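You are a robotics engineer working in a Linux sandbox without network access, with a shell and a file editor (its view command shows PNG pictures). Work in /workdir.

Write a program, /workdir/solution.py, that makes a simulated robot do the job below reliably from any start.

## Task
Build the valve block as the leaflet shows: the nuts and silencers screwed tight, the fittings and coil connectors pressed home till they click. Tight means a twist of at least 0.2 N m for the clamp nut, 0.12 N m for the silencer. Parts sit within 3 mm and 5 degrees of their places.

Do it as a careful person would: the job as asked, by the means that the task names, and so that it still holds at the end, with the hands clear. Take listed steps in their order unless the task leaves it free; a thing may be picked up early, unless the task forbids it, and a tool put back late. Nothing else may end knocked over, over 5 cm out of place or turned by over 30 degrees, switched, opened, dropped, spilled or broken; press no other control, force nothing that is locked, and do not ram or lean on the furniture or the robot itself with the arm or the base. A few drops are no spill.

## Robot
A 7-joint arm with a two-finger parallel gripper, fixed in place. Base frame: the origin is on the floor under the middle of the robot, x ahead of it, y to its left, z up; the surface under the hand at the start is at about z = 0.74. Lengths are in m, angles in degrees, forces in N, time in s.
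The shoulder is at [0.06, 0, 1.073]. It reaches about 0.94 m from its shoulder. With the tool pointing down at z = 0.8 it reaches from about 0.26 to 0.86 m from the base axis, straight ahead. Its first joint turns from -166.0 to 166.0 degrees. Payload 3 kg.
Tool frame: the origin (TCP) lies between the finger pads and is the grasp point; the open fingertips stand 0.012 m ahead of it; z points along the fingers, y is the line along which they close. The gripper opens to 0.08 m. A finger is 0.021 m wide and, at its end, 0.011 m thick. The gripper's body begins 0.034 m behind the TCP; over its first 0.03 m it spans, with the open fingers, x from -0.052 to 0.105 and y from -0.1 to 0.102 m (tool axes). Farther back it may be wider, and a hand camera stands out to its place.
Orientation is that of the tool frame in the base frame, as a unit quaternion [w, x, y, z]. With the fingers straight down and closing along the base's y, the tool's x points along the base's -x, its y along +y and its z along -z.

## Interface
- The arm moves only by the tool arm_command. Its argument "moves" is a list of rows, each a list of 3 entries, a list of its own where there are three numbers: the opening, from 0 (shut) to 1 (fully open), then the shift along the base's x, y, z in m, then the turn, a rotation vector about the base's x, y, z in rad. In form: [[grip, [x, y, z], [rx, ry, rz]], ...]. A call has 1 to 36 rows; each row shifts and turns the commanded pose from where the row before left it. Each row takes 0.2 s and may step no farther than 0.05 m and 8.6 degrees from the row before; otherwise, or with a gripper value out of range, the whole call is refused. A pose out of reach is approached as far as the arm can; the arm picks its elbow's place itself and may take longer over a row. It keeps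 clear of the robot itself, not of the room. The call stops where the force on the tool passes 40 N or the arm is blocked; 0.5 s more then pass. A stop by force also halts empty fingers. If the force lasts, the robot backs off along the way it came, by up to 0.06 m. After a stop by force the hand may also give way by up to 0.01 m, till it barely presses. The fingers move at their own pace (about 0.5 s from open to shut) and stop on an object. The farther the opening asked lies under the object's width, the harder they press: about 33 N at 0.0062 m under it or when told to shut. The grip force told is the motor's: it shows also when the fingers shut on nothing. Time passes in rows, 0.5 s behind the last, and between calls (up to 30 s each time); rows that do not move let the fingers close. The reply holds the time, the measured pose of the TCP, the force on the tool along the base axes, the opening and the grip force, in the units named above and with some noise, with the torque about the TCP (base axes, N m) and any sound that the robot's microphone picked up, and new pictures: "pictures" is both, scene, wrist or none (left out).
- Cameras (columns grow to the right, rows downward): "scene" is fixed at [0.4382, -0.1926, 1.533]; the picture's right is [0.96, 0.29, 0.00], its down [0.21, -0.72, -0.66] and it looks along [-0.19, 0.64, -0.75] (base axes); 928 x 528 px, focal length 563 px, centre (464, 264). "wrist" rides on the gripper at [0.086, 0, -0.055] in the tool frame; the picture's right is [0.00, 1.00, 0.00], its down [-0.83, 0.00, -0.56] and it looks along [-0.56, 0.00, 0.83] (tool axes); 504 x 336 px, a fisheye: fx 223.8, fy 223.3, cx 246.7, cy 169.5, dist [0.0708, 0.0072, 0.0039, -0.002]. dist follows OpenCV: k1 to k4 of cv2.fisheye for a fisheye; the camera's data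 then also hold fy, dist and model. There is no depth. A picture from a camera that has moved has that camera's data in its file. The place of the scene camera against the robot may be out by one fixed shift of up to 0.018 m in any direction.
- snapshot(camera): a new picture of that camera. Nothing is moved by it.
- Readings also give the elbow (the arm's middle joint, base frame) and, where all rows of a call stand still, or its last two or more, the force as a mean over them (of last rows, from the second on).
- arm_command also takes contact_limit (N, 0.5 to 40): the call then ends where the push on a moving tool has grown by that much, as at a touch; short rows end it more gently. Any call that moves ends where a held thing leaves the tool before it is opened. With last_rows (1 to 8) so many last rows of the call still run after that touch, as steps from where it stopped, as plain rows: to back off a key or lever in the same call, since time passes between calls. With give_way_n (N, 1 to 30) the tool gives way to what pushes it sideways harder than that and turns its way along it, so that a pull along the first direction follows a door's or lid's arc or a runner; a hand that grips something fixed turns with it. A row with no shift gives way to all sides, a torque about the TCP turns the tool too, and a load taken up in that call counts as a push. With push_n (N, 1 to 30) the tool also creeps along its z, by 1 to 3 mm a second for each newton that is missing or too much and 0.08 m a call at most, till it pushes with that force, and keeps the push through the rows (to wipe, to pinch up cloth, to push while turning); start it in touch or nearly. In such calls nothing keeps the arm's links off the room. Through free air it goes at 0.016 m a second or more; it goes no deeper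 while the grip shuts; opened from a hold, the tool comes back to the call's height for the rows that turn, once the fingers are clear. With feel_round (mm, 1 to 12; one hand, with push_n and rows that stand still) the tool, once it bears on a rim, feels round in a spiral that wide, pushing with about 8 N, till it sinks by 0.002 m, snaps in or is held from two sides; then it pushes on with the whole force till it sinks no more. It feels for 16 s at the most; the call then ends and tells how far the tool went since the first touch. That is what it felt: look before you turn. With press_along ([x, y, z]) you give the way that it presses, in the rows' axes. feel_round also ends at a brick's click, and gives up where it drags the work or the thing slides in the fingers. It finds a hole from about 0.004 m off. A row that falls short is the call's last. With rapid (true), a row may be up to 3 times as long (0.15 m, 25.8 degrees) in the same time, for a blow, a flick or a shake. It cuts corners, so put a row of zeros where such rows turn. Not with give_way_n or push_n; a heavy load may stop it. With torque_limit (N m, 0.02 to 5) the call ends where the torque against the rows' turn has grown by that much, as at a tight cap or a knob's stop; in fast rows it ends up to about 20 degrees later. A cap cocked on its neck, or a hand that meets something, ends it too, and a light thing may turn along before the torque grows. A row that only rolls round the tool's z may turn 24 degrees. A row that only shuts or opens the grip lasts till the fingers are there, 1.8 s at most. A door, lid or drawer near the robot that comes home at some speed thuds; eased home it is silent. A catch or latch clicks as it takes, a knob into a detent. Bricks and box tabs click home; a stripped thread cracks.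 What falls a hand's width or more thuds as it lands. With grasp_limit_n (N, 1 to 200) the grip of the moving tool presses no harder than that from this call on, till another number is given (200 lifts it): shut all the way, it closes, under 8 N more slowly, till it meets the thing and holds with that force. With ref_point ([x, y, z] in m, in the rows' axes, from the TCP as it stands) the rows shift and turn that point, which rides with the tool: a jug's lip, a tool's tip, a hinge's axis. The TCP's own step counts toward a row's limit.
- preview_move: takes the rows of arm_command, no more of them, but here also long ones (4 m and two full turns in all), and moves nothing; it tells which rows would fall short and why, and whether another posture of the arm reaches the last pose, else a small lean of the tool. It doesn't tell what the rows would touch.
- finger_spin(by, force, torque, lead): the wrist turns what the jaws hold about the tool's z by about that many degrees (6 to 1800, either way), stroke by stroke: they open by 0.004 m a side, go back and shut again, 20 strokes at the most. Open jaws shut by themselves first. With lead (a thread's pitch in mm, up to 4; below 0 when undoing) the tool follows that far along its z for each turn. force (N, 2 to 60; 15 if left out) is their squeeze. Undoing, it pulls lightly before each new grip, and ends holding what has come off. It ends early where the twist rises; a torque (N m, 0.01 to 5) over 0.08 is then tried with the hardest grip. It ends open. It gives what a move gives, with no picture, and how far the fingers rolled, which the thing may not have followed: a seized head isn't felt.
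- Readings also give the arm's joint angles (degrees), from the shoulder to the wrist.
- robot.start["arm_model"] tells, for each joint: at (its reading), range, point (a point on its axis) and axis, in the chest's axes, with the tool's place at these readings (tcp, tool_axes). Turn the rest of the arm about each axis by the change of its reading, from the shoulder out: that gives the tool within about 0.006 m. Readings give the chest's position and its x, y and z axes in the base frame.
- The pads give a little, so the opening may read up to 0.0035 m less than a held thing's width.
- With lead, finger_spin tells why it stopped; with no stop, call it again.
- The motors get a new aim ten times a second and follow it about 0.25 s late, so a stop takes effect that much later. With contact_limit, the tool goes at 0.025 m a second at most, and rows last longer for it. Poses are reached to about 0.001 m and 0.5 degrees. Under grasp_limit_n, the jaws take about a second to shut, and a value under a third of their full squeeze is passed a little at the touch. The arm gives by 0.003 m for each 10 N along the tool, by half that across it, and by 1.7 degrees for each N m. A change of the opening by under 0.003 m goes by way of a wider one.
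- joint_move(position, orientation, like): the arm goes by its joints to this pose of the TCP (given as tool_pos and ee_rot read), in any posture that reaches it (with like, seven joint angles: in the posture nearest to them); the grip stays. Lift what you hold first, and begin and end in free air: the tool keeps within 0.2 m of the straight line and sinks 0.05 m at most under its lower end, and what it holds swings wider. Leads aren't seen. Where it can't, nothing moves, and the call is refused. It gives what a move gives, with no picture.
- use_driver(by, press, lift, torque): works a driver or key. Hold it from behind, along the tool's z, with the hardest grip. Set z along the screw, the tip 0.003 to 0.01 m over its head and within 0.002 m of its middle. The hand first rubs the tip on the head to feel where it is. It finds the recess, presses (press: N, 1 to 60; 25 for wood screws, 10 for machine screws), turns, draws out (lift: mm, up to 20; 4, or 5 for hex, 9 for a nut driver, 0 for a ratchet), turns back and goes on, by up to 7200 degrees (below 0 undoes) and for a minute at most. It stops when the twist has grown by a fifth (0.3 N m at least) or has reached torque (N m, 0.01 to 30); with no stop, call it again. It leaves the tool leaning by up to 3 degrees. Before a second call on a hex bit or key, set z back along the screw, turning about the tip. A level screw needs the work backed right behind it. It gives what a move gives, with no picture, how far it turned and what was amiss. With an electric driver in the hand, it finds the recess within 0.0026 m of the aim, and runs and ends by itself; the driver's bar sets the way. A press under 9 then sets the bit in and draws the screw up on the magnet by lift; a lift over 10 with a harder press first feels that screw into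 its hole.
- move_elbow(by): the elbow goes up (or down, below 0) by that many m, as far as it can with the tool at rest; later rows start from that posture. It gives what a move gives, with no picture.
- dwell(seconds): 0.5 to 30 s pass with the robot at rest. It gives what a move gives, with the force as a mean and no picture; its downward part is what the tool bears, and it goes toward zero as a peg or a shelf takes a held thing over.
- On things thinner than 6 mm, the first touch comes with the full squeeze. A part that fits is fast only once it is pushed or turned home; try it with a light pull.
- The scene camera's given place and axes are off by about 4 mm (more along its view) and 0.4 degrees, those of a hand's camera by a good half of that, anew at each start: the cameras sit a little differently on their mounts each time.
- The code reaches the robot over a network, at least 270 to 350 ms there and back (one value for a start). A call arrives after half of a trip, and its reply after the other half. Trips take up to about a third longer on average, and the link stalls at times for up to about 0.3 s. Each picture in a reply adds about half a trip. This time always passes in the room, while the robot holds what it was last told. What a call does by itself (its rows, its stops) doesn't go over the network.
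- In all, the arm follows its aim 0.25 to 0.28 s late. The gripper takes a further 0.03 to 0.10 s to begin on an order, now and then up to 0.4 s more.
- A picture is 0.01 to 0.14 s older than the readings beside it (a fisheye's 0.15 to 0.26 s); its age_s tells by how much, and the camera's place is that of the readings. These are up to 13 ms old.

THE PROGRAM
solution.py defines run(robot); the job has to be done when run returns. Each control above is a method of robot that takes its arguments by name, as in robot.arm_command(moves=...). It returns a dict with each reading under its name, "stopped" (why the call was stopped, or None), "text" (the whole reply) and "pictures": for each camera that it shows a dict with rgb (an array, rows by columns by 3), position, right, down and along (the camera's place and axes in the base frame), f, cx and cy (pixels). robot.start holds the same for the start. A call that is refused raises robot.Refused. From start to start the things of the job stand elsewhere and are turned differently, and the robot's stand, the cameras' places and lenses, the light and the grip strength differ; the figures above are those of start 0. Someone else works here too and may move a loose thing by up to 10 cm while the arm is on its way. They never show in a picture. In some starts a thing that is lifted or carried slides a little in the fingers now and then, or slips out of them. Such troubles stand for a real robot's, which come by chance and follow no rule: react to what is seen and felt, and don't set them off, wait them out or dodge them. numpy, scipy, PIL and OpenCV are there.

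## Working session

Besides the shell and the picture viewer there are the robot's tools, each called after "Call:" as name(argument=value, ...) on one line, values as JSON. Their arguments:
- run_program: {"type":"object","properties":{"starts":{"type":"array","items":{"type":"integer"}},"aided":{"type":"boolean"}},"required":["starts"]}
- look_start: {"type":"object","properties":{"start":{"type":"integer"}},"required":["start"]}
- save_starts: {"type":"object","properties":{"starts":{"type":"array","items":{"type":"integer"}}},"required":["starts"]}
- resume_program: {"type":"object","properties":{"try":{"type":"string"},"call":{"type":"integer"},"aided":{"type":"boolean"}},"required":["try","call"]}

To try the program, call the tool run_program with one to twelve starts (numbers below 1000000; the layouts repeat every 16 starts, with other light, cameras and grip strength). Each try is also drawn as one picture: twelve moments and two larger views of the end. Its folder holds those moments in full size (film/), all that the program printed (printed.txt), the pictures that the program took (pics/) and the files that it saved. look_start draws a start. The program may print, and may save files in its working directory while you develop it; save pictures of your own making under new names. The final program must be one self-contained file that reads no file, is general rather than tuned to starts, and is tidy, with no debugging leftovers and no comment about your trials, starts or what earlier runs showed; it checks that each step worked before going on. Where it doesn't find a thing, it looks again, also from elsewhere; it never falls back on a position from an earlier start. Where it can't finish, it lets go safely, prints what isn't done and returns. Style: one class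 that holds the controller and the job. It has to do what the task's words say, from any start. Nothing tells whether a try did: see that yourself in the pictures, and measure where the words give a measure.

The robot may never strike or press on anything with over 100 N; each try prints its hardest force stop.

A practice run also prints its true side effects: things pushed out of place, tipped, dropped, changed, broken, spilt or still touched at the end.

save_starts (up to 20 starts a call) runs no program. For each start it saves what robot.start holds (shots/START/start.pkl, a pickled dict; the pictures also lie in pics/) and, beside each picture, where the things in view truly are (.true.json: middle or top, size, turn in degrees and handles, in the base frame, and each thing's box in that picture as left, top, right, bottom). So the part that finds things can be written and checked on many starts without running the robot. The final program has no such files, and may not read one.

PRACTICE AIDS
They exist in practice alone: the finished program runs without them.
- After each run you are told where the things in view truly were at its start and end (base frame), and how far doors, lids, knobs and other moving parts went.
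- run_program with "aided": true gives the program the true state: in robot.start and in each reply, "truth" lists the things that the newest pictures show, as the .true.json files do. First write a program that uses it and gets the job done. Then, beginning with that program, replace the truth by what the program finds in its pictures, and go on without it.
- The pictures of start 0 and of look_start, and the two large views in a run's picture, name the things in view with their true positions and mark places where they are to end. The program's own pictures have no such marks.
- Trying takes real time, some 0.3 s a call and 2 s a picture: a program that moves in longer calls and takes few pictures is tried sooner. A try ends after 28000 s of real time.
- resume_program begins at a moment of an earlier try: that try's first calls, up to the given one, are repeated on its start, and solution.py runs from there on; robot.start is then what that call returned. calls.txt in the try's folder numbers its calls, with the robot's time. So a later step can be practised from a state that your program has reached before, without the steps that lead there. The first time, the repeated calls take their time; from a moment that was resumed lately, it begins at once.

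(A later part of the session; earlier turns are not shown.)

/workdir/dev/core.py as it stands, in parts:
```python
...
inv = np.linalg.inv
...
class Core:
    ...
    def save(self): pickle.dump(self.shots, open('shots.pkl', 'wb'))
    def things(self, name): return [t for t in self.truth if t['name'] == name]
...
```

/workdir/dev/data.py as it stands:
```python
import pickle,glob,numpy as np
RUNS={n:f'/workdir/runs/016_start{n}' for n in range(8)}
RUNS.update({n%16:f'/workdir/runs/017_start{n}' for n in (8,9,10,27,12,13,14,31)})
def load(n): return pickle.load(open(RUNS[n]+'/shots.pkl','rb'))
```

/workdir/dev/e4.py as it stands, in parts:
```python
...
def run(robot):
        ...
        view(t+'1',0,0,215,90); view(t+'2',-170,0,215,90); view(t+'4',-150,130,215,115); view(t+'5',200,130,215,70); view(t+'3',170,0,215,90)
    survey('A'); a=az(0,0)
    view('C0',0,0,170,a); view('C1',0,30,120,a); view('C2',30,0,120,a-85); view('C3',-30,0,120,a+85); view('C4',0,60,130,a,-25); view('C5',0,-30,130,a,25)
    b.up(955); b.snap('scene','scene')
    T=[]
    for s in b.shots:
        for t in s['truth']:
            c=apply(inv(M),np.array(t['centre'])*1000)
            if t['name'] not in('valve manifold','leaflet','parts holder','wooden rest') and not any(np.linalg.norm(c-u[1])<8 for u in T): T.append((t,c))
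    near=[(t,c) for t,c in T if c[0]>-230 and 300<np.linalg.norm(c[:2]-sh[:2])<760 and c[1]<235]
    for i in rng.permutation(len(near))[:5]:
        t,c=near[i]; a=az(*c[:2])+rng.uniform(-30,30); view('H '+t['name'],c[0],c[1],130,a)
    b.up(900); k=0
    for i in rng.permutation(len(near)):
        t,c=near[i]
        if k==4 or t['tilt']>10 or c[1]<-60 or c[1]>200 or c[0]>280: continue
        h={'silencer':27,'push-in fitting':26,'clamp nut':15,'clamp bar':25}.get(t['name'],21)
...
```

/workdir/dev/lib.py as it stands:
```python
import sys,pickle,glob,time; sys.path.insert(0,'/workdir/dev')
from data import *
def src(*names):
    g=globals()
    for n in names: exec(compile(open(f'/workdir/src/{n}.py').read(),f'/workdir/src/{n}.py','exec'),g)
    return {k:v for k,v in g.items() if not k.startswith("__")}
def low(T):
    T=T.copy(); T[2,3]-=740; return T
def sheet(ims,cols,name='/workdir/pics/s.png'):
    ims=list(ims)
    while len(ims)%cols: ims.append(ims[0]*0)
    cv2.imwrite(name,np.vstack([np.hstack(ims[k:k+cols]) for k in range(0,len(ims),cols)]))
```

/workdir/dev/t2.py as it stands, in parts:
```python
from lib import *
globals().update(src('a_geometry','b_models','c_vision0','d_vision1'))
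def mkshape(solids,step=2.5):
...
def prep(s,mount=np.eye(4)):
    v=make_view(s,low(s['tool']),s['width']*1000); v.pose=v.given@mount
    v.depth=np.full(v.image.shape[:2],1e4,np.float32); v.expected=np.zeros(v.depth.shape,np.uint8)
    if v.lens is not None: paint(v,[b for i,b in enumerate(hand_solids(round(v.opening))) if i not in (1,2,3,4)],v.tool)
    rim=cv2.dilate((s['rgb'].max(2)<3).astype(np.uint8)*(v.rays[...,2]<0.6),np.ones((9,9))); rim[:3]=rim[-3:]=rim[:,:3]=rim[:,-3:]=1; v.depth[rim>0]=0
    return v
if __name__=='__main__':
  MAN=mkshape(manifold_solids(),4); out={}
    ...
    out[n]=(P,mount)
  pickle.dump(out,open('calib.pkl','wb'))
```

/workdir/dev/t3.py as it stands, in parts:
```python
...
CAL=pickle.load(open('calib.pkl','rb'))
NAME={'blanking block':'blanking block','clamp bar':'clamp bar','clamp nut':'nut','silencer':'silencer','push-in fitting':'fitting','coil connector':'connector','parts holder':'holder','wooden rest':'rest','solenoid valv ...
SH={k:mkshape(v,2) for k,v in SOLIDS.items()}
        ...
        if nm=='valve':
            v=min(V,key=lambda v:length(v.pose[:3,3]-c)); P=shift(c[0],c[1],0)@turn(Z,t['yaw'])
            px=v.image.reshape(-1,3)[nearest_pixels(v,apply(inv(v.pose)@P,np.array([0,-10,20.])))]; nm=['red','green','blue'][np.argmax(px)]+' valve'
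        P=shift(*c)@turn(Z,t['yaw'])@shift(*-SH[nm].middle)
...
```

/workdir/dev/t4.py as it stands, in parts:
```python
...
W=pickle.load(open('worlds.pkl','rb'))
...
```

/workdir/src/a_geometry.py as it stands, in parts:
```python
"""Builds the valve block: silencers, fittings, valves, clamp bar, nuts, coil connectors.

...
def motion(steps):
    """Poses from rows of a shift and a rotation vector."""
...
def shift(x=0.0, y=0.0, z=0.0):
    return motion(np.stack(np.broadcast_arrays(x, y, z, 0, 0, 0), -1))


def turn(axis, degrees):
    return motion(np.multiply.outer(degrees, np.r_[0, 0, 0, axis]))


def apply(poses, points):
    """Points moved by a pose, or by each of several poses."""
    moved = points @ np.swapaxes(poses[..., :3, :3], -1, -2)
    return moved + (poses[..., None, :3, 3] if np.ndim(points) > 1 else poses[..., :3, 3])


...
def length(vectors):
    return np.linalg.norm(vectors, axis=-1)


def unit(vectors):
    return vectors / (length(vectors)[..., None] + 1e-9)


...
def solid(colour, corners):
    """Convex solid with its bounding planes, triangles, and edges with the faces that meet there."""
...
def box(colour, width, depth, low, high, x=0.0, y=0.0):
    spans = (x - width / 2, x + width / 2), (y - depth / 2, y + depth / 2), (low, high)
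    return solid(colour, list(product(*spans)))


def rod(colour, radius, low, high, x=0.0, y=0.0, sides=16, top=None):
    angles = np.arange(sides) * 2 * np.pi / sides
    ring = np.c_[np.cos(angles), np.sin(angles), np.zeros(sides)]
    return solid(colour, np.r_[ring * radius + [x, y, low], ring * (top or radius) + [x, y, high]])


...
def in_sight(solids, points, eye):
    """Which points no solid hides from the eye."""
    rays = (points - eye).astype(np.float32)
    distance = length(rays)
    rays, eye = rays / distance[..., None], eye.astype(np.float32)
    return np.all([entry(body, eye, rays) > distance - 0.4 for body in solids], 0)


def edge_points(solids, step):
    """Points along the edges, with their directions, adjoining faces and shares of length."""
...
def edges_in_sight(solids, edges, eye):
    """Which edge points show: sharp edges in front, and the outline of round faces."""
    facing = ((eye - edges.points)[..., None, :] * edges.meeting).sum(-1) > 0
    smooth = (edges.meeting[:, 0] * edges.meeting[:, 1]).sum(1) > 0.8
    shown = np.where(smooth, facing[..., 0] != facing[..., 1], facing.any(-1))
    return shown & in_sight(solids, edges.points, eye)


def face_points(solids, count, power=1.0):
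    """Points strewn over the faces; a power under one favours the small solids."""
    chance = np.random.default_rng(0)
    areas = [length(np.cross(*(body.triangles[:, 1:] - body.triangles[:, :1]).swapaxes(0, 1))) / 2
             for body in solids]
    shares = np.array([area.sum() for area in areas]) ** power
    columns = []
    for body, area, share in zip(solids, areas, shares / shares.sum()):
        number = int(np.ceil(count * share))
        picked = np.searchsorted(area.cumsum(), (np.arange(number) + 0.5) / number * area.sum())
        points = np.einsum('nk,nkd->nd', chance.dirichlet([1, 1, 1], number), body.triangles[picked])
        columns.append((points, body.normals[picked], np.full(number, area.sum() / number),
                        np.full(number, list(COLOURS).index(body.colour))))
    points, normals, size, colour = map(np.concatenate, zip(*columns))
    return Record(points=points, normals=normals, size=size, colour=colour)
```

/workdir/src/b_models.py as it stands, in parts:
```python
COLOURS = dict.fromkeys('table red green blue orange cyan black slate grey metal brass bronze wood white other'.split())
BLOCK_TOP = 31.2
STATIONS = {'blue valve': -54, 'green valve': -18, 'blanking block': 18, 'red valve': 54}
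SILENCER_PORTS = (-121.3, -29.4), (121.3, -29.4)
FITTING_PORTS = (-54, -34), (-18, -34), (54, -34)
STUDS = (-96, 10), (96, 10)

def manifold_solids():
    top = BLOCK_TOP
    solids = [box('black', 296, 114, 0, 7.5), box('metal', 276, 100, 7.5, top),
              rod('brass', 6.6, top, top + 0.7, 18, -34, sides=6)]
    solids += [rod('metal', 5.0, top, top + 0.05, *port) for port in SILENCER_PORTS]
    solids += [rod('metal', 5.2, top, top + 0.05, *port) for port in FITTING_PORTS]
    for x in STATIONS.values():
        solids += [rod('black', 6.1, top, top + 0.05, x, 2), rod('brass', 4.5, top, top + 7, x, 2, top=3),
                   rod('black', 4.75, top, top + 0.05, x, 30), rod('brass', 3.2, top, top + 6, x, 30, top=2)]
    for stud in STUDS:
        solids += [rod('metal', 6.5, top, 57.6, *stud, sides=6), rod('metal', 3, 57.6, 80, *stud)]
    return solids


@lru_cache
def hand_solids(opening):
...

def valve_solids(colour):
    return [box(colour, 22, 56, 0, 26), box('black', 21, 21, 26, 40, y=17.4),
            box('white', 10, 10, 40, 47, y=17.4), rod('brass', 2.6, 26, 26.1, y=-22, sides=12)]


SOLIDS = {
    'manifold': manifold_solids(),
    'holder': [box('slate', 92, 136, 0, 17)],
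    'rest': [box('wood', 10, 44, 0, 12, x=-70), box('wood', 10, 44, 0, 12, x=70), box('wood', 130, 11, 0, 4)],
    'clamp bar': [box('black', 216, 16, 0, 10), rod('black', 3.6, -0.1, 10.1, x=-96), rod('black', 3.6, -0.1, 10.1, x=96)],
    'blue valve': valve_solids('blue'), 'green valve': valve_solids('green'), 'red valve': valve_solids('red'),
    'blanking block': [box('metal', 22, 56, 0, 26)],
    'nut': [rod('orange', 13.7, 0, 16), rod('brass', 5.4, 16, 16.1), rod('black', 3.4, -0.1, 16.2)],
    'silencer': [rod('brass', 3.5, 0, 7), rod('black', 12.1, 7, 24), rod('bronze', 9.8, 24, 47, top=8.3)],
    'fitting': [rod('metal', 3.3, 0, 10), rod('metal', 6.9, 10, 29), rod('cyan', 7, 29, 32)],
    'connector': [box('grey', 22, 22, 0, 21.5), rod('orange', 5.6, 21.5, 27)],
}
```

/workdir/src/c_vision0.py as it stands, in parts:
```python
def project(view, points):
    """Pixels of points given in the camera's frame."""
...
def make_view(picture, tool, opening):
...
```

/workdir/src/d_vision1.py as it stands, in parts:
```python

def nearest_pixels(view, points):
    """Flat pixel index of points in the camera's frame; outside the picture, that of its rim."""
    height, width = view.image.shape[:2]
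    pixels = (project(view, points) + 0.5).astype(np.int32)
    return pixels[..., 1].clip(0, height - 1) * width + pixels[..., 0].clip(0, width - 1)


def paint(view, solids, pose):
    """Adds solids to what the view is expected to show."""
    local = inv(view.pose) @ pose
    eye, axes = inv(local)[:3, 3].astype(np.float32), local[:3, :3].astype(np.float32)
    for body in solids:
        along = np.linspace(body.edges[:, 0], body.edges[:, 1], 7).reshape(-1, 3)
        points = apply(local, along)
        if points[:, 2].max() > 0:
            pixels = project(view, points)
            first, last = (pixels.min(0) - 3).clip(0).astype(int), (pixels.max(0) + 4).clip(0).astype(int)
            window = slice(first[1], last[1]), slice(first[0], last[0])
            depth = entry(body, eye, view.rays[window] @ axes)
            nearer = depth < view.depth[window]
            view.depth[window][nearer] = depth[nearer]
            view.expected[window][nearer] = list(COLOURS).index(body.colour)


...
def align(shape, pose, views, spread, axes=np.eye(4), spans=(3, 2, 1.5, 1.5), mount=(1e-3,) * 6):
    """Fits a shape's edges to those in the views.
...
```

```bash
cd /workdir; python3 - <<'E'
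s=open('src/b_models.py').read()
a=s.index('def manifold_solids'); b=s.index('@lru_cache')
s=s[:a]+'''def manifold_solids():
    top = BLOCK_TOP
    solids = [box('black', 296, 114, 0, 7.3), box('metal', 276, 100, 7.3, top),
              rod('brass', 6.1, top, top + 0.6, 18, -34, sides=6)]
    solids += [rod('metal', 5, top, top + 0.05, *port) for port in SILENCER_PORTS + FITTING_PORTS]
    for x in STATIONS.values():
        solids += [rod('black', 6.1, top, top + 0.05, x, 2), rod('brass', 4.6, top, top + 7.8, x, 2, top=2.8),
                   rod('black', 4.7, top, top + 0.05, x, 30), rod('brass', 3.2, top, top + 6.2, x, 30, top=2.5)]
    for stud in STUDS:
        solids += [rod('metal', 6.4, top, 57.7, *stud, sides=6), rod('metal', 2.9, 57.7, 80.2, *stud)]
    return solids


'''+s[b:]
s=s[:s.index('def valve_solids')]+'''def valve_solids(colour):
    return [box(colour, 21.9, 56, 0, 26.2), box('black', 20.8, 20.9, 26.2, 39.7, y=17.3),
            box('white', 10, 10, 39.7, 45.8, y=17.1), rod('brass', 2.6, 26.2, 26.3, y=-22, sides=12)]


SOLIDS = {
    'manifold': manifold_solids(),
    'holder': [box('slate', 92, 136, 0, 17)],
    'rest': [box('wood', 9.5, 44, 0, 12, x=-70), box('wood', 9.5, 44, 0, 12, x=70), box('wood', 130, 11.5, 0, 4)],
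    'clamp bar': [box('black', 215.7, 15.9, 0, 9.7), rod('black', 3.5, -0.1, 9.8, x=-96), rod('black', 3.5, -0.1, 9.8, x=96)],
    'blue valve': valve_solids('blue'), 'green valve': valve_solids('green'), 'red valve': valve_solids('red'),
    'blanking block': [box('metal', 22, 56, 0, 26.3)],
    'nut': [rod('orange', 13.4, 0, 15.5), rod('brass', 5, 15.5, 15.6), rod('black', 3.3, -0.1, 15.7)],
    'silencer': [rod('brass', 3.5, 0, 9), rod('black', 12.2, 9, 24.3), rod('bronze', 10.1, 24.3, 46.5, top=8.1)],
    'fitting': [rod('metal', 3.5, 0, 10.5), rod('metal', 7, 10.5, 29.1), rod('cyan', 7, 29.1, 31.9), rod('blue', 2.9, 31.9, 32)],
    'connector': [box('grey', 21.5, 21.5, 0, 21.4), rod('orange', 5.7, 21.4, 26)],
}
'''
open('src/b_models.py','w').write(s)
E
cd dev; export OMP_NUM_THREADS=1; python3 t2.py >/dev/null; python3 t3.py > /dev/null; cat > t6.py <<'E'
from t4 import *
CL=list(COLOURS); out=[]; rng=np.random.default_rng(0)
for n in range(16):
    S=load(n); k=min([i for i,s in enumerate(S) if s['tag'].startswith('held')]+[len(S)-7]); M=CAL[n][0]; tabs=[]
    for s in S[3:k]:
        if s['cam']!='wrist' or (n==1 and s['tag']=='A1'): continue
        v=prep(s,CAL[n][1]); v.expected[v.depth<1e4]=CL.index('other'); v.expected[v.depth==1e4]=CL.index('other')
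        paint(v,[box('table',700,375,-20,0,y=73)],M); src_=np.zeros_like(v.expected)
        for j,(nm,P) in enumerate(W[n]):
            d=v.depth.copy(); paint(v,SOLIDS.get(nm,[box('other',60,60,-30,30)]),P); src_[v.depth<d]=(list(SOLIDS)+['skip']).index(nm)+1
        pure=cv2.erode(v.expected,np.ones((3,3)))==cv2.dilate(v.expected,np.ones((3,3)))
        tab=np.median(v.image[v.expected==0],0); tabs.append(tab)
        for c in range(len(CL)-1):
          for j in np.unique(src_[pure&(v.expected==c)]):
            px=v.image[pure&(v.expected==c)&(src_==j)]; px=px[rng.permutation(len(px))[:150 if c else 600]]
            out.append(np.c_[px,np.tile(np.r_[tab,c,j,n],(len(px),1))])
    tabs=np.array(tabs); print(n,tabs.mean(0).round(),tabs[:,1].std().round(),np.log(tabs[:,[0,2]]/tabs[:,1:2]).mean(0).round(2),np.log(tabs[:,[0,2]]/tabs[:,1:2]).std(0).round(3))
out=np.concatenate(out).astype(np.float32); np.save('px.npy',out)
E
python3 t6.py; cat > t7.py <<'E'
from t3 import *
D=np.load('px.npy'); CL=list(COLOURS)
def feat(px,tab):
    L=np.log(px/tab+0.08); return np.c_[L[:,0]-L[:,1],L[:,2]-L[:,1],L.mean(1)]
F=feat(D[:,:3],D[:,3:6]); ims=[]
for c in range(len(CL)-1):
  for j in np.unique(D[D[:,6]==c,7]):
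    f=F[(D[:,6]==c)&(D[:,7]==j)]
    if len(f)<300: continue
    nm=(['']+list(SOLIDS))[int(j)]
    print(f'{CL[c]:7s}{nm:15s}',len(f),*[np.percentile(f[:,k],[5,50,95]).round(2) for k in range(3)])
E
python3 t7.py
```

```text
0 [119. 137. 149.] 14.0 [-0.14  0.09] [0.008 0.023]
1 [140. 154. 167.] 10.0 [-0.09  0.08] [0.005 0.01 ]
2 [125. 146. 164.] 16.0 [-0.16  0.12] [0.007 0.016]
3 [129. 152. 168.] 12.0 [-0.16  0.1 ] [0.011 0.015]
4 [104. 126. 148.] 10.0 [-0.2   0.17] [0.006 0.018]
5 [122. 126. 134.] 13.0 [-0.03  0.07] [0.006 0.022]
6 [ 98. 114. 126.] 8.0 [-0.15  0.1 ] [0.006 0.015]
7 [105. 129. 150.] 13.0 [-0.21  0.16] [0.006 0.024]
8 [132. 151. 170.] 15.0 [-0.14  0.12] [0.008 0.025]
9 [104. 128. 147.] 10.0 [-0.21  0.13] [0.005 0.017]
10 [139. 148. 155.] 10.0 [-0.06  0.05] [0.006 0.011]
11 [121. 138. 145.] 11.0 [-0.13  0.05] [0.008 0.012]
12 [114. 131. 147.] 20.0 [-0.14  0.12] [0.008 0.028]
13 [118. 135. 149.] 11.0 [-0.14  0.1 ] [0.005 0.013]
14 [121. 143. 155.] 9.0 [-0.17  0.08] [0.01  0.011]
15 [113. 128. 145.] 10.0 [-0.12  0.12] [0.006 0.015]
table                  160800 [-0.02  0.    0.02] [-0.05 -0.    0.06] [-0.34  0.08  0.31]
red    red valve       24362 [-0.61  0.99  1.22] [-0.46 -0.09  0.4 ] [-1.08 -0.78 -0.41]
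green  green valve     15407 [-0.74 -0.58  0.9 ] [-0.57 -0.42  0.38] [-1.12 -0.83 -0.43]
blue   blue valve      25751 [-0.72 -0.39  1.07] [-0.53  0.26  0.47] [-1.09 -0.79 -0.42]
blue   fitting         1566 [-1.06 -0.65 -0.25] [0.18 0.3  0.41] [-1.28 -0.73 -0.19]
orange nut             34806 [0.36 0.53 0.59] [-1.14 -0.85 -0.36] [-0.88 -0.32  0.05]
orange connector       16605 [0.51 0.61 0.68] [-0.93 -0.73 -0.45] [-0.56 -0.29  0.01]
cyan   fitting         14820 [-0.51 -0.4  -0.2 ] [0.14 0.21 0.27] [-0.35 -0.06  0.19]
black  manifold        33001 [0.06 0.13 0.17] [-0.13 -0.07  0.04] [-1.39 -0.86 -0.43]
black  clamp bar       36040 [0.01 0.13 0.17] [-0.14 -0.06  0.04] [-1.18 -0.66 -0.23]
black  blue valve      20524 [-0.07  0.09  0.18] [-0.11 -0.01  0.19] [-1.41 -1.08 -0.8 ]
black  green valve     11785 [-0.19  0.07  0.17] [-0.16 -0.04  0.12] [-1.51 -1.1  -0.76]
black  red valve       18611 [0.01 0.13 0.47] [-0.11 -0.04  0.15] [-1.49 -1.06 -0.73]
black  nut             1452 [0.42 0.65 0.81] [-1.53 -1.23 -0.37] [-1.73 -1.27 -0.88]
black  silencer        25273 [-0.02  0.06  0.17] [-0.1  -0.    0.06] [-1.35 -1.12 -0.85]
slate  holder          29029 [0.01 0.11 0.12] [-0.07 -0.04  0.04] [-1.09 -0.35 -0.21]
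grey   connector       35740 [0.04 0.11 0.17] [-0.12 -0.07  0.02] [-0.58 -0.24  0.23]
metal  manifold        36260 [0.1  0.16 0.18] [-0.16 -0.11  0.07] [-0.3   0.23  0.64]
metal  blanking block  29298 [0.01 0.06 0.17] [-0.13 -0.03  0.35] [-0.39 -0.13  0.28]
metal  fitting         28965 [-0.05 -0.02  0.04] [-0.03  0.01  0.05] [-0.4  -0.03  0.21]
brass  manifold        26532 [0.2  0.31 0.37] [-0.87 -0.63 -0.31] [-1.17 -0.42  0.21]
bronze silencer        28607 [0.24 0.29 0.35] [-0.37 -0.28 -0.18] [-0.63 -0.24  0.17]
wood   rest            35961 [0.21 0.31 0.36] [-0.46 -0.37 -0.22] [-0.99 -0.18  0.28]
white  blue valve      8213 [0.13 0.16 0.18] [-0.19 -0.13 -0.03] [-0.27  0.19  0.45]
white  green valve     4952 [0.14 0.16 0.18] [-0.19 -0.13 -0.04] [-0.25  0.18  0.52]
white  red valve       7308 [0.13 0.15 0.17] [-0.19 -0.13 -0.02] [-0.29  0.2   0.53]
```

```bash
cd /workdir/dev; python3 - <<'E'
s=open('t3.py').read()
s=s.replace("""v=min(V,key=lambda v:length(v.pose[:3,3]-c)); P=shift(c[0],c[1],0)@turn(Z,t['yaw'])
            px=v.image.reshape(-1,3)[nearest_pixels(v,apply(inv(v.pose)@P,np.array([0,-10,20.])))];""","""P=shift(c[0],c[1],0)@turn(Z,t['yaw']); ii=[nearest_pixels(v,apply(inv(v.pose)@P,np.array([0,-10,15.]))) for v in V]
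            px=np.median([v.image.reshape(-1,3)[i] for v,i in zip(V,ii) if v.depth.flat[i]>1000],0);""")
open('t3.py','w').write(s)
E
export OMP_NUM_THREADS=1; python3 t3.py >/dev/null; python3 t6.py >/dev/null; python3 t7.py | grep -E "^(red|green|blue)"; cat > t8.py <<'E'
from t3 import *
import json
ims=[]
for n in list(range(0,32))[:24]:
    st=pickle.load(open(f'../shots/{n}/start.pkl','rb')); im=st['pictures']['scene']['rgb']
    L=np.log(cv2.GaussianBlur(im.astype(np.float32),(0,0),1.5)+10); a=L[...,0]-L[...,1]; b=L[...,2]-L[...,1]
    pale=(b-a<0.7)&(L.mean(2)>4.2); a0=np.percentile(a[pale],75); b0=np.percentile(b[pale],25)
    m=pale&(abs(a-a0+0.17)<0.08)&(abs(b-b0-0.2)<0.13)
    print(n,round(a0,2),round(b0,2),(np.median(a[m])-a0).round(2),(np.median(b[m])-b0).round(2),m.sum(),end=' | ')
    o=im[:,:,::-1].copy(); o[m]=(0,255,0); ims.append(cv2.resize(o,None,fx=.28,fy=.28,interpolation=cv2.INTER_AREA))
sheet(ims,6)
m=st['arm_model']; print({k:np.round(v,3).tolist() for k,v in m.items() if not isinstance(v,str)})
E
python3 t8.py
```

```text
red    red valve       28292 [0.58 1.03 1.23] [-0.19 -0.08  0.07] [-1.08 -0.78 -0.4 ]
green  green valve     27185 [-0.76 -0.63 -0.32] [-0.56 -0.46 -0.24] [-1.16 -0.86 -0.5 ]
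blue   blue valve      25503 [-0.47 -0.37 -0.15] [0.25 0.38 0.52] [-1.05 -0.76 -0.38]
blue   fitting         1566 [-1.06 -0.65 -0.25] [0.18 0.3  0.41] [-1.28 -0.73 -0.19]
0 0.07 -0.08 -0.18 0.14 68371 | 1 0.04 -0.05 -0.17 0.13 71172 | 2 0.09 -0.1 -0.17 0.14 84314 | 3 0.1 -0.09 -0.18 0.14 87317 | 4 0.17 -0.11 -0.19 0.15 80616 | 5 0.08 -0.08 -0.17 0.14 87841 | 6 0.01 -0.08 -0.18 0.14 75759 | 7 0.08 -0.06 -0.19 0.15 58542 | 8 0.02 -0.03 -0.18 0.15 58473 | 9 0.0 -0.04 -0.19 0.16 84935 | 10 0.09 -0.09 -0.17 0.14 51891 | 11 0.01 -0.05 -0.17 0.14 89595 | 12 0.02 -0.02 -0.17 0.14 62192 | 13 0.07 -0.09 -0.18 0.15 55642 | 14 0.05 -0.07 -0.17 0.13 93640 | 15 0.01 -0.02 -0.16 0.12 91070 | 16 0.05 -0.02 -0.18 0.14 71138 | 17 0.03 -0.03 -0.16 0.13 65762 | 18 0.07 -0.1 -0.17 0.14 84904 | 19 0.09 -0.09 -0.17 0.15 55994 | 20 -0.0 -0.03 -0.17 0.13 78521 | 21 0.06 -0.05 -0.18 0.14 66062 | 22 0.05 -0.01 -0.17 0.12 72566 | 23 0.0 -0.02 -0.17 0.13 82467 | Traceback (most recent call last):
  File "/workdir/dev/t8.py", line 12, in <module>
    m=st['arm_model']; print({k:np.round(v,3).tolist() for k,v in m.items() if not isinstance(v,str)})
                                ~~~~~~~~^^^^^
    return _wrapfunc(a, 'round', decimals=decimals, out=out)
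    return _wrapit(obj, method, *args, **kwds)
    result = getattr(arr, method)(*args, **kwds)
numpy._core._exceptions._UFuncOutputCastingError: Cannot cast ufunc 'multiply' output from dtype('float64') to dtype('bool') with casting rule 'same_kind'
```

View /workdir/pics/s.png

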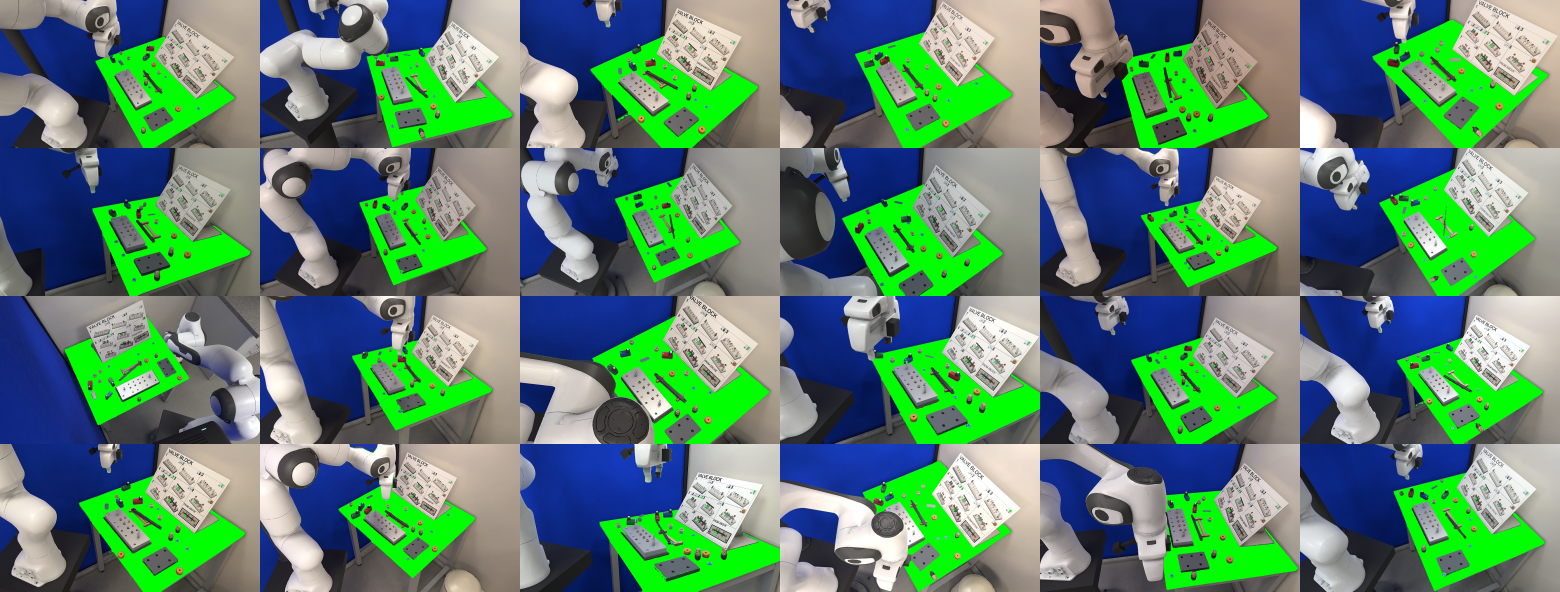

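```bash
cd /workdir; cat > src/b_models.py <<'E'


# Colours as seen against the table's: log red over green, log blue over green, log brightness.
# Each is a list of clusters, given by their middle and their spread.
PALE_BLUE = (0.0, 0.01, 0.0), (0.024, 0.06, 0.5)
ALUMINIUM = (0.14, -0.08, 0.15), (0.05, 0.09, 0.45)
COLOURS = {
    'table': [PALE_BLUE],
    'wall': [((-0.6, 0.9, -0.9), (0.4, 0.3, 0.6))],
    'red': [((1.0, -0.08, -0.78), (0.28, 0.13, 0.4))],
    'green': [((-0.6, -0.44, -0.85), (0.2, 0.15, 0.4))],
    'blue': [((-0.37, 0.38, -0.76), (0.13, 0.11, 0.35))],
    'cyan': [((-0.4, 0.22, -0.1), (0.14, 0.07, 0.3))],
    'orange': [((0.55, -0.8, -0.3), (0.1, 0.26, 0.45))],
    'brass': [((0.31, -0.63, -0.4), (0.09, 0.22, 0.6))],
    'bronze': [((0.29, -0.28, -0.24), (0.06, 0.1, 0.4))],
    'wood': [((0.31, -0.37, -0.3), (0.06, 0.1, 0.55))],
    'black': [((0.07, -0.02, -1.1), (0.1, 0.09, 0.3))],
    'dark': [((0.11, -0.05, -0.7), (0.05, 0.07, 0.4))],
    'grey': [((0.11, -0.07, -0.2), (0.045, 0.06, 0.35))],
    'light': [ALUMINIUM],
    'mirror': [PALE_BLUE, ALUMINIUM, ((0.06, 0.25, -0.2), (0.06, 0.18, 0.35))],
    'unknown': [],
}
SHADE = {name: index for index, name in enumerate(COLOURS)}

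BLOCK_TOP = 31.2
STATIONS = {'blue valve': -54, 'green valve': -18, 'blanking block': 18, 'red valve': 54}
SILENCER_PORTS = (-121.3, -29.4), (121.3, -29.4)
FITTING_PORTS = (-54, -34), (-18, -34), (54, -34)
STUDS = (-96, 10), (96, 10)


def manifold_solids():
    top = BLOCK_TOP
    solids = [box('light', 276, 100, 7.3, top), box('dark', 296, 114, 0, 7.3),
              rod('brass', 6.1, top, top + 0.6, 18, -34, sides=6)]
    solids += [rod('grey', 5, top, top + 0.05, *port) for port in SILENCER_PORTS + FITTING_PORTS]
    for x in STATIONS.values():
        solids += [rod('black', 6.1, top, top + 0.05, x, 2), rod('brass', 4.6, top, top + 7.8, x, 2, top=2.8),
                   rod('black', 4.7, top, top + 0.05, x, 30), rod('brass', 3.2, top, top + 6.2, x, 30, top=2.5)]
    for stud in STUDS:
        solids += [rod('light', 6.4, top, 57.7, *stud, sides=6), rod('light', 2.9, 57.7, 80.2, *stud)]
    return solids


def block_solids(colour):
    return [box(colour, 22, 56, 0, 26.2), rod('black', 5, -0.1, 0, y=-14), rod('black', 3.6, -0.1, 0, y=14)]


def valve_solids(colour):
    return block_solids(colour) + [
        box('black', 20.8, 20.9, 26.2, 39.7, y=17.3), box('light', 10, 10, 39.7, 45.8, y=17.1),
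        rod('brass', 2.6, 26.2, 26.3, y=-22, sides=12)]


@lru_cache
def hand_solids(opening):
    """The fingers, the gripper's body, its camera and the wrist, in the tool's frame."""
    def taper(*levels):
        return solid('unknown', [(x * half, y, z) for half, inner, outer, z in levels
                                 for x in (-1, 1) for y in (inner, outer)])

    def level(side, half, inner, outer, z):
        return half, side * (opening / 2 + inner), side * (opening / 2 + outer), z

    fingers = [taper(*(level(side, *sizes) for sizes in levels)) for side in (-1, 1) for levels in (
        [(10.5, 0, 11, 12), (10.5, 0, 15.5, -7)],
        [(10.5, 5, 15.5, -7), (13, 12, 30, -24), (16, 8, 31, -34)])]
    return fingers + [taper((21, -102, 102, -34), (31, -104, 104, -60), (31, -104, 104, -108)),
                      box('unknown', 36, 30, -108, -53, x=90), box('unknown', 60, 30, -108, -75, x=50),
                      box('unknown', 24, 42, -108, -50, x=-41), rod('unknown', 48, -220, -108, sides=8)]


def sight_lines(count):
    """Directions spread evenly over a sphere."""
    height, angle = 1 - (2 * np.arange(count) + 1) / count, np.arange(count) * np.pi * (3 - 5 ** 0.5)
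    return np.c_[np.sqrt(1 - height ** 2)[:, None] * np.c_[np.cos(angle), np.sin(angle)], height]


SIGHTS = sight_lines(240)


def make_shape(solids, key, rests=(), step=2.0):
    """A thing's model: its key colour, the ways it can rest, and what shows from each side."""
    corners = np.concatenate([body.corners for body in solids])
    middle, radius = (corners.min(0) + corners.max(0)) / 2, length(np.ptp(corners, axis=0)) / 2
    eyes = (middle + SIGHTS * (150 + radius))[:, None]
    faces, edges = face_points(solids, 200, 0.6), edge_points(solids, step)
    face_weights = (SIGHTS @ faces.normals.T).clip(0) * faces.size * in_sight(solids, faces.points, eyes)
    order = np.random.default_rng(0).permutation(len(edges.size))
    spaced = np.linspace(0, edges.size.sum(), 260, endpoint=False)
    picked = order[np.searchsorted(edges.size[order].cumsum(), spaced)]
    outline = Record(points=edges.points[picked], ways=edges.ways[picked], meeting=edges.meeting[picked])
    edge_weights = edges_in_sight(solids, outline, eyes) * spaced[1] * (3 + radius / 20)
    rests = np.array([np.eye(4)] + [turn(*rest) for rest in rests]) @ shift(*-middle)
    rests[:, 2, 3] -= apply(rests, corners)[..., 2].min(1)
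    return Record(solids=solids, corners=corners, middle=middle, radius=radius, key=SHADE[key], rests=rests,
                  faces=faces, face_weights=face_weights, edges=edges, outline=outline, edge_weights=edge_weights)


def make_shapes():
    """All things on the table, in the order in which they are looked for."""
    block_rests = (Y, 90), (Y, -90), (X, 90), (X, -90)
    round_rests = (Y, 90), (Y, 180)
    sheet = solid('light', list(product((-210, 210), (-2, 2), (0, 328))) @ turn(X, 36)[:3, :3])
    return {
        'manifold': make_shape(manifold_solids(), 'light', step=4),
        'leaflet': make_shape([sheet], 'light', step=5),
        'holder': make_shape([box('dark', 92, 136, 0, 17)], 'dark', step=4),
        'clamp bar': make_shape([box('dark', 215.7, 15.9, 0, 9.7)]
                                + [rod('black', 3.5, -0.1, 9.8, x) for x, _ in STUDS], 'dark', [(X, 90)]),
        'rest': make_shape([box('wood', 9.5, 44, 0, 12, -70), box('wood', 9.5, 44, 0, 12, 70),
                            box('wood', 130, 11.5, 0, 4)], 'wood'),
        **{f'{colour} valve': make_shape(valve_solids(colour), colour, [*block_rests, (X, 157)])
           for colour in ('red', 'green', 'blue')},
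        'silencer': make_shape([rod('brass', 3.5, 0, 9), rod('black', 12.2, 9, 24.3),
                                rod('bronze', 10.1, 24.3, 46.5, top=8.1)], 'bronze', [*round_rests, (Y, 100)]),
        'nut': make_shape([rod('orange', 13.4, 0, 15.5), rod('brass', 5, 15.5, 15.6),
                           rod('black', 3.3, -0.1, 15.7)], 'orange', round_rests),
        'connector': make_shape([box('grey', 21.5, 21.5, 0, 21.4), rod('orange', 5.7, 21.4, 26),
                                 box('black', 12, 12, -0.1, 0)], 'grey', round_rests),
        'fitting': make_shape([rod('mirror', 3.5, 0, 10.5), rod('mirror', 7, 10.5, 29.1), rod('cyan', 7, 29.1, 31.9),
                               rod('blue', 2.9, 31.9, 32)], 'cyan', round_rests),
        'blanking block': make_shape(block_solids('mirror'), 'mirror', [*block_rests, (Y, 180)]),
    }
E
sed -i 's/list(COLOURS).index(body.colour)/SHADE[body.colour]/' src/a_geometry.py src/d_vision1.py
cat > src/e_vision2.py <<'E'


def tones(image):
    logs = np.log(image)
    return np.stack([logs[..., 0] - logs[..., 1], logs[..., 2] - logs[..., 1], logs.mean(-1)], -1)


def pale_blue(view):
    """Pixels that are pale blue beside the greys of the room."""
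    red, blue, bright = np.moveaxis(tones(cv2.GaussianBlur(view.image, (0, 0), 1.5) + 10), -1, 0)
    pale = (blue - red < 0.7) & (bright > np.percentile(bright, 90) - 1.1)
    return (pale & (abs(red - np.percentile(red[pale], 75) + 0.17) < 0.08)
            & (abs(blue - np.percentile(blue[pale], 25) - 0.2) < 0.13))


def read_colours(view, table):
    """Rates each pixel for each colour, given pixels most of which show the table."""
    pixels = view.image[table]
    redness = tones(pixels + 10)[:, 0]
    reference = np.median(pixels[abs(redness - np.percentile(redness, 30)) < 0.04], 0)
    relative = view.image / reference + 0.08
    seen = tones(relative).reshape(-1, 3).T.copy()
    view.fit = np.zeros((len(COLOURS), seen.shape[1]), np.float16)
    for index, clusters in enumerate(COLOURS.values()):
        for middle, spread in np.float32(clusters):
            distance = (((seen - middle[:, None]) / spread[:, None]) ** 2).sum(0)
            view.fit[index] = np.maximum(view.fit[index], 1 / (1 + (distance / 5) ** 2))
    view.fit[SHADE['unknown']] = 0.7
    across, along = (cv2.Sobel(np.log(relative), -1, *order, scale=1 / 8) for order in ((1, 0), (0, 1)))
    xx, yy, xy = (cv2.GaussianBlur((one * other).sum(-1), (0, 0), 0.7).ravel()
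                  for one, other in ((across, across), (along, along), (across, along)))
    view.grain = (yy - xx - 2j * xy) / (xx + yy + 0.03 ** 2)


def score(shape, poses, views):
    """How much of the views each pose explains, in area of colour and of edges, and the most it could."""
    total, possible = np.zeros((2, len(poses)))
    for view in views:
        local = (inv(view.pose) @ poses).astype(np.float32)
        middle = apply(local, shape.middle)
        rows = np.flatnonzero(middle[:, 2] + shape.radius > 0.4 * length(middle))
        local, middle = local[rows], middle[rows]
        sight = (-(middle[:, None] @ local[:, :3, :3])[:, 0] @ SIGHTS.T).argmax(1)
        nearness = (200 / length(middle)).clip(max=1.5)

        def sample(points, weights):
            shown = weights[sight]
            used = shown.any(0)
            placed = apply(local, points[used].astype(np.float32))
            pixels = project(view, placed)
            index = pixel_index(view, pixels)
            return used, pixels, index, shown[:, used] * (length(placed) < view.depth.ravel()[index] + 4)

        used, _, index, areas = sample(shape.faces.points, shape.face_weights)
        gains = view.fit[shape.faces.colour[used], index] - view.fit[view.expected.ravel()[index], index]
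        used, pixels, index, lengths = sample(shape.outline.points, shape.edge_weights)
        ahead = (shape.outline.points + shape.outline.ways)[used].astype(np.float32)
        ways = unit(project(view, apply(local, ahead)) - pixels).view(np.complex64)[..., 0]
        agreement = (view.grain[index] * ways.conj() ** 2).real
        total[rows] += nearness * ((areas * gains).sum(1) + (lengths * agreement).sum(1))
        possible[rows] += nearness * (areas.sum(1) + lengths.sum(1))
    return total, possible


def guesses(shape, views, count, chance):
    """Resting poses that put the shape's key colour on pixels which show it and are not yet explained."""
    keyed = shape.faces.points[shape.faces.colour == shape.key]
    found = []
    for view in views:
        rays = view.rays.reshape(-1, 3) @ view.pose[:3, :3].T
        eye, depth, expected = view.pose[:3, 3], view.depth.ravel(), view.expected.ravel()
        gain = view.fit[shape.key] - np.take_along_axis(view.fit, expected[None], 0)[0]
        pixels = np.flatnonzero((gain > 0.4) & (expected != SHADE['unknown']) & (rays[:, 2] < -0.3))
        pixels = pixels[eye[2] + rays[pixels, 2] * depth[pixels] < BLOCK_TOP + 1]
        if len(pixels):
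            pixels = chance.choice(pixels, count // len(views))
            poses = turn(Z, chance.uniform(0, 360, len(pixels))) @ chance.choice(shape.rests, len(pixels))
            poses[:, 2, 3] += (eye[2] + rays[pixels, 2] * depth[pixels]) * (chance.random(len(pixels)) < 0.5)
            points = np.einsum('nij,nj->ni', poses[:, :3], np.c_[chance.choice(keyed, len(pixels)), np.ones(len(pixels))])
            poses[:, :3, 3] += eye + rays[pixels] * ((points[:, 2] - eye[2]) / rays[pixels, 2])[:, None] - points
            found.append(poses)
    return np.concatenate([np.zeros((0, 4, 4))] + found)


def evolve(shape, poses, views, spread, chance, axes=np.eye(4), rounds=5, keep=8, brood=12):
    """Improves poses by random steps that shrink; returns the best distinct ones, best first."""
    def rate(poses):
        return np.concatenate([score(shape, poses[first:first + 400], views)[0]
                               for first in range(0, len(poses), 400)])

    scores = rate(poses)
    for age in range(rounds + 1):
        order = np.argsort(-scores)[:1500]
        marks = apply(poses[order], shape.middle + shape.radius * 0.6 * np.array([Z, -Z, Y * shape.handed]))
        alive, free = [], np.ones(len(order), bool)
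        while free.any() and len(alive) < max(keep * 0.75 ** age, min(keep, 8)):
            alive.append(free.argmax())
            free &= length(marks - marks[alive[-1]]).max(1) > 0.45 * shape.radius * 0.8 ** age
        poses, scores = poses[order[alive]], scores[order[alive]]
        if age < rounds:
            parents = np.repeat(poses, brood, 0)
            pivots = np.tile(axes, (len(parents), 1, 1))
            pivots[:, :3, 3] = apply(parents, shape.middle)
            steps = chance.normal(size=(len(parents), 6)) * spread * 0.68 ** age
            young = pivots @ motion(steps) @ inv(pivots) @ parents
            poses, scores = np.concatenate([poses, young]), np.concatenate([scores, rate(young)])
    return poses
E
python3 - <<'E'
s=open('/workdir/src/d_vision1.py').read()
a=s.index('def nearest_pixels'); b=s.index('def paint')
s=s[:a]+'''def pixel_index(view, pixels):
    """Flat index of the nearest pixels; outside the picture, that of its rim."""
    height, width = view.image.shape[:2]
    pixels = (pixels + 0.5).astype(np.int32)
    return pixels[..., 1].clip(0, height - 1) * width + pixels[..., 0].clip(0, width - 1)


'''+s[b:]
s=s.replace("nearest_pixels(view, points)","pixel_index(view, project(view, points))")
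open('/workdir/src/d_vision1.py','w').write(s)
s=open('/workdir/src/e_vision2.py').read()
s=s.replace("np.array([Z, -Z, Y * shape.handed])","np.array([Z, -Z, Y])")
open('/workdir/src/e_vision2.py','w').write(s)
E
cd dev; cat > t9.py <<'E'
from lib import *
globals().update(src('a_geometry','b_models','c_vision0','d_vision1','e_vision2'))
CAL=pickle.load(open('calib.pkl','rb'))
NAME={'blanking block':'blanking block','clamp bar':'clamp bar','clamp nut':'nut','silencer':'silencer','push-in fitting':'fitting','coil connector':'connector','parts holder':'holder','wooden rest':'rest','solenoid valve':'valve','leaflet':'leaflet','valve manifold':'manifold'}
def truths(shots):
    T=[]
    for s in shots:
        for t in s['truth'] or []:
            if t['name'] in NAME and not any(u['name']==t['name'] and length(np.subtract(u['centre'],t['centre']))<0.008 for u in T): T.append(t)
    return T
def prep(s,mount,M):
    v=make_view(s,low(s['tool']),s['width']*1000); v.pose=v.given@mount
    v.depth=np.full(v.image.shape[:2],1e4,np.float32); v.expected=np.full(v.depth.shape,SHADE['unknown'],np.uint8)
    paint(v,hand_solids(round(v.opening))[:5],v.tool)
    rim=cv2.dilate((s['rgb'].max(2)<3).astype(np.uint8)*(v.rays[...,2]<0.6),np.ones((9,9))); rim[:3]=rim[-3:]=rim[:,:3]=rim[:,-3:]=1; v.depth[rim>0]=0
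    paint(v,[box('table',708,560,-20,0,y=163)],M); paint(v,SH['manifold'].solids,M); read_colours(v,v.expected==0)
    return v
t=time.time(); SH=make_shapes(); print('shapes',time.time()-t)
COUNT={'silencer':2,'nut':2,'connector':3,'fitting':3}
def overlay(v,things,sc=1.25):
    im=cv2.resize(v.image.astype(np.uint8)[:,:,::-1],None,fx=sc,fy=sc,interpolation=cv2.INTER_CUBIC)
    for nm,P in things:
        sh=SH[nm]; L=inv(v.pose)@P; ok=edges_in_sight(sh.solids,sh.edges,inv(L)[:3,3])
        for q in (project(v,apply(L,sh.edges.points[ok]))+.5)*sc:
            if 0<=q[0]<im.shape[1] and 0<=q[1]<im.shape[0]: im[int(q[1]),int(q[0])]=(0,255,0)
    return im
def run(n,tag):
    S=load(n); M,mount=CAL[n]; A=[s for s in S if s['tag'][0]==tag and not (n==1 and s['tag']=='A1')]; t0=time.time(); V=[prep(s,mount,M) for s in A]; T=truths(A)
    chance=np.random.default_rng(0); things=[]; line=f'{n}{tag} prep {time.time()-t0:.1f}'
    for nm,sh in list(SH.items())[1:]:
        G=guesses(sh,V,3000,chance); flat=np.array([1,1,0,0,0,0])*(1.5+sh.radius/10)+[0,0,0,0,0,12]
        if nm=='clamp bar': flat=np.array([8,8,4,2,2,6.])
        C=evolve(sh,G,V,flat,chance,rounds=7,keep=60)
        for k in range(COUNT.get(nm,1)):
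            C=np.array([align(sh,P,V,[3,3,2,3,3,5] if nm=='clamp bar' else [2,2,0,0,0,5],spans=(2,1.5))[0] for P in C]) if k==0 else C
            a,b=score(sh,C,V); i=a.argmax(); P=C[i]; c=apply(P,sh.middle)
            cand=[(length(np.array(t['centre'])*1000-[0,0,740]-c),t) for t in T if NAME[t['name']] in nm]; e,tt=min(cand,key=lambda x:x[0]) if cand else (-1,dict(tilt=-99))
            tilt=np.degrees(np.arccos(P[2,2].clip(-1,1))); bad=e>3 or abs(tilt-tt['tilt'])>12
            line+=f" {nm[:4]} {a[i]/b[i]:.2f}"+(f"[e{e:.0f} t{tilt:.0f}/{tt['tilt']}]" if bad else '')
            things.append((nm,P))
            for v in V: paint(v,sh.solids,P)
            C=C[length(apply(C,sh.middle)-c)>10]
            if len(C)==0 and k+1<COUNT.get(nm,1): C=evolve(sh,guesses(sh,V,3000,chance),V,flat,chance,rounds=7,keep=60); C=np.array([align(sh,P,V,[2,2,0,0,0,5],spans=(2,1.5))[0] for P in C])
    print(line,f'{time.time()-t0:.0f}s',flush=True); return V,things
if __name__=='__main__':
    for n in eval(sys.argv[1]): V,th=run(n,sys.argv[2])
    sheet([overlay(v,th) for v in V],3)
E
export OMP_NUM_THREADS=1; python3 t9.py "[0]" A
```

```text
shapes 2.382689952850342
0A prep 1.0 leaf 0.55[e-1 t0/-99] hold 0.85 clam 0.81 rest 0.58 red  0.64 gree 0.66 blue 0.68 sile 0.73 sile 0.44 nut 0.73 nut 0.73 conn 0.60 conn 0.63 conn 0.61 fitt 0.43 fitt 0.43 fitt 0.34 blan 0.67 38s
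```

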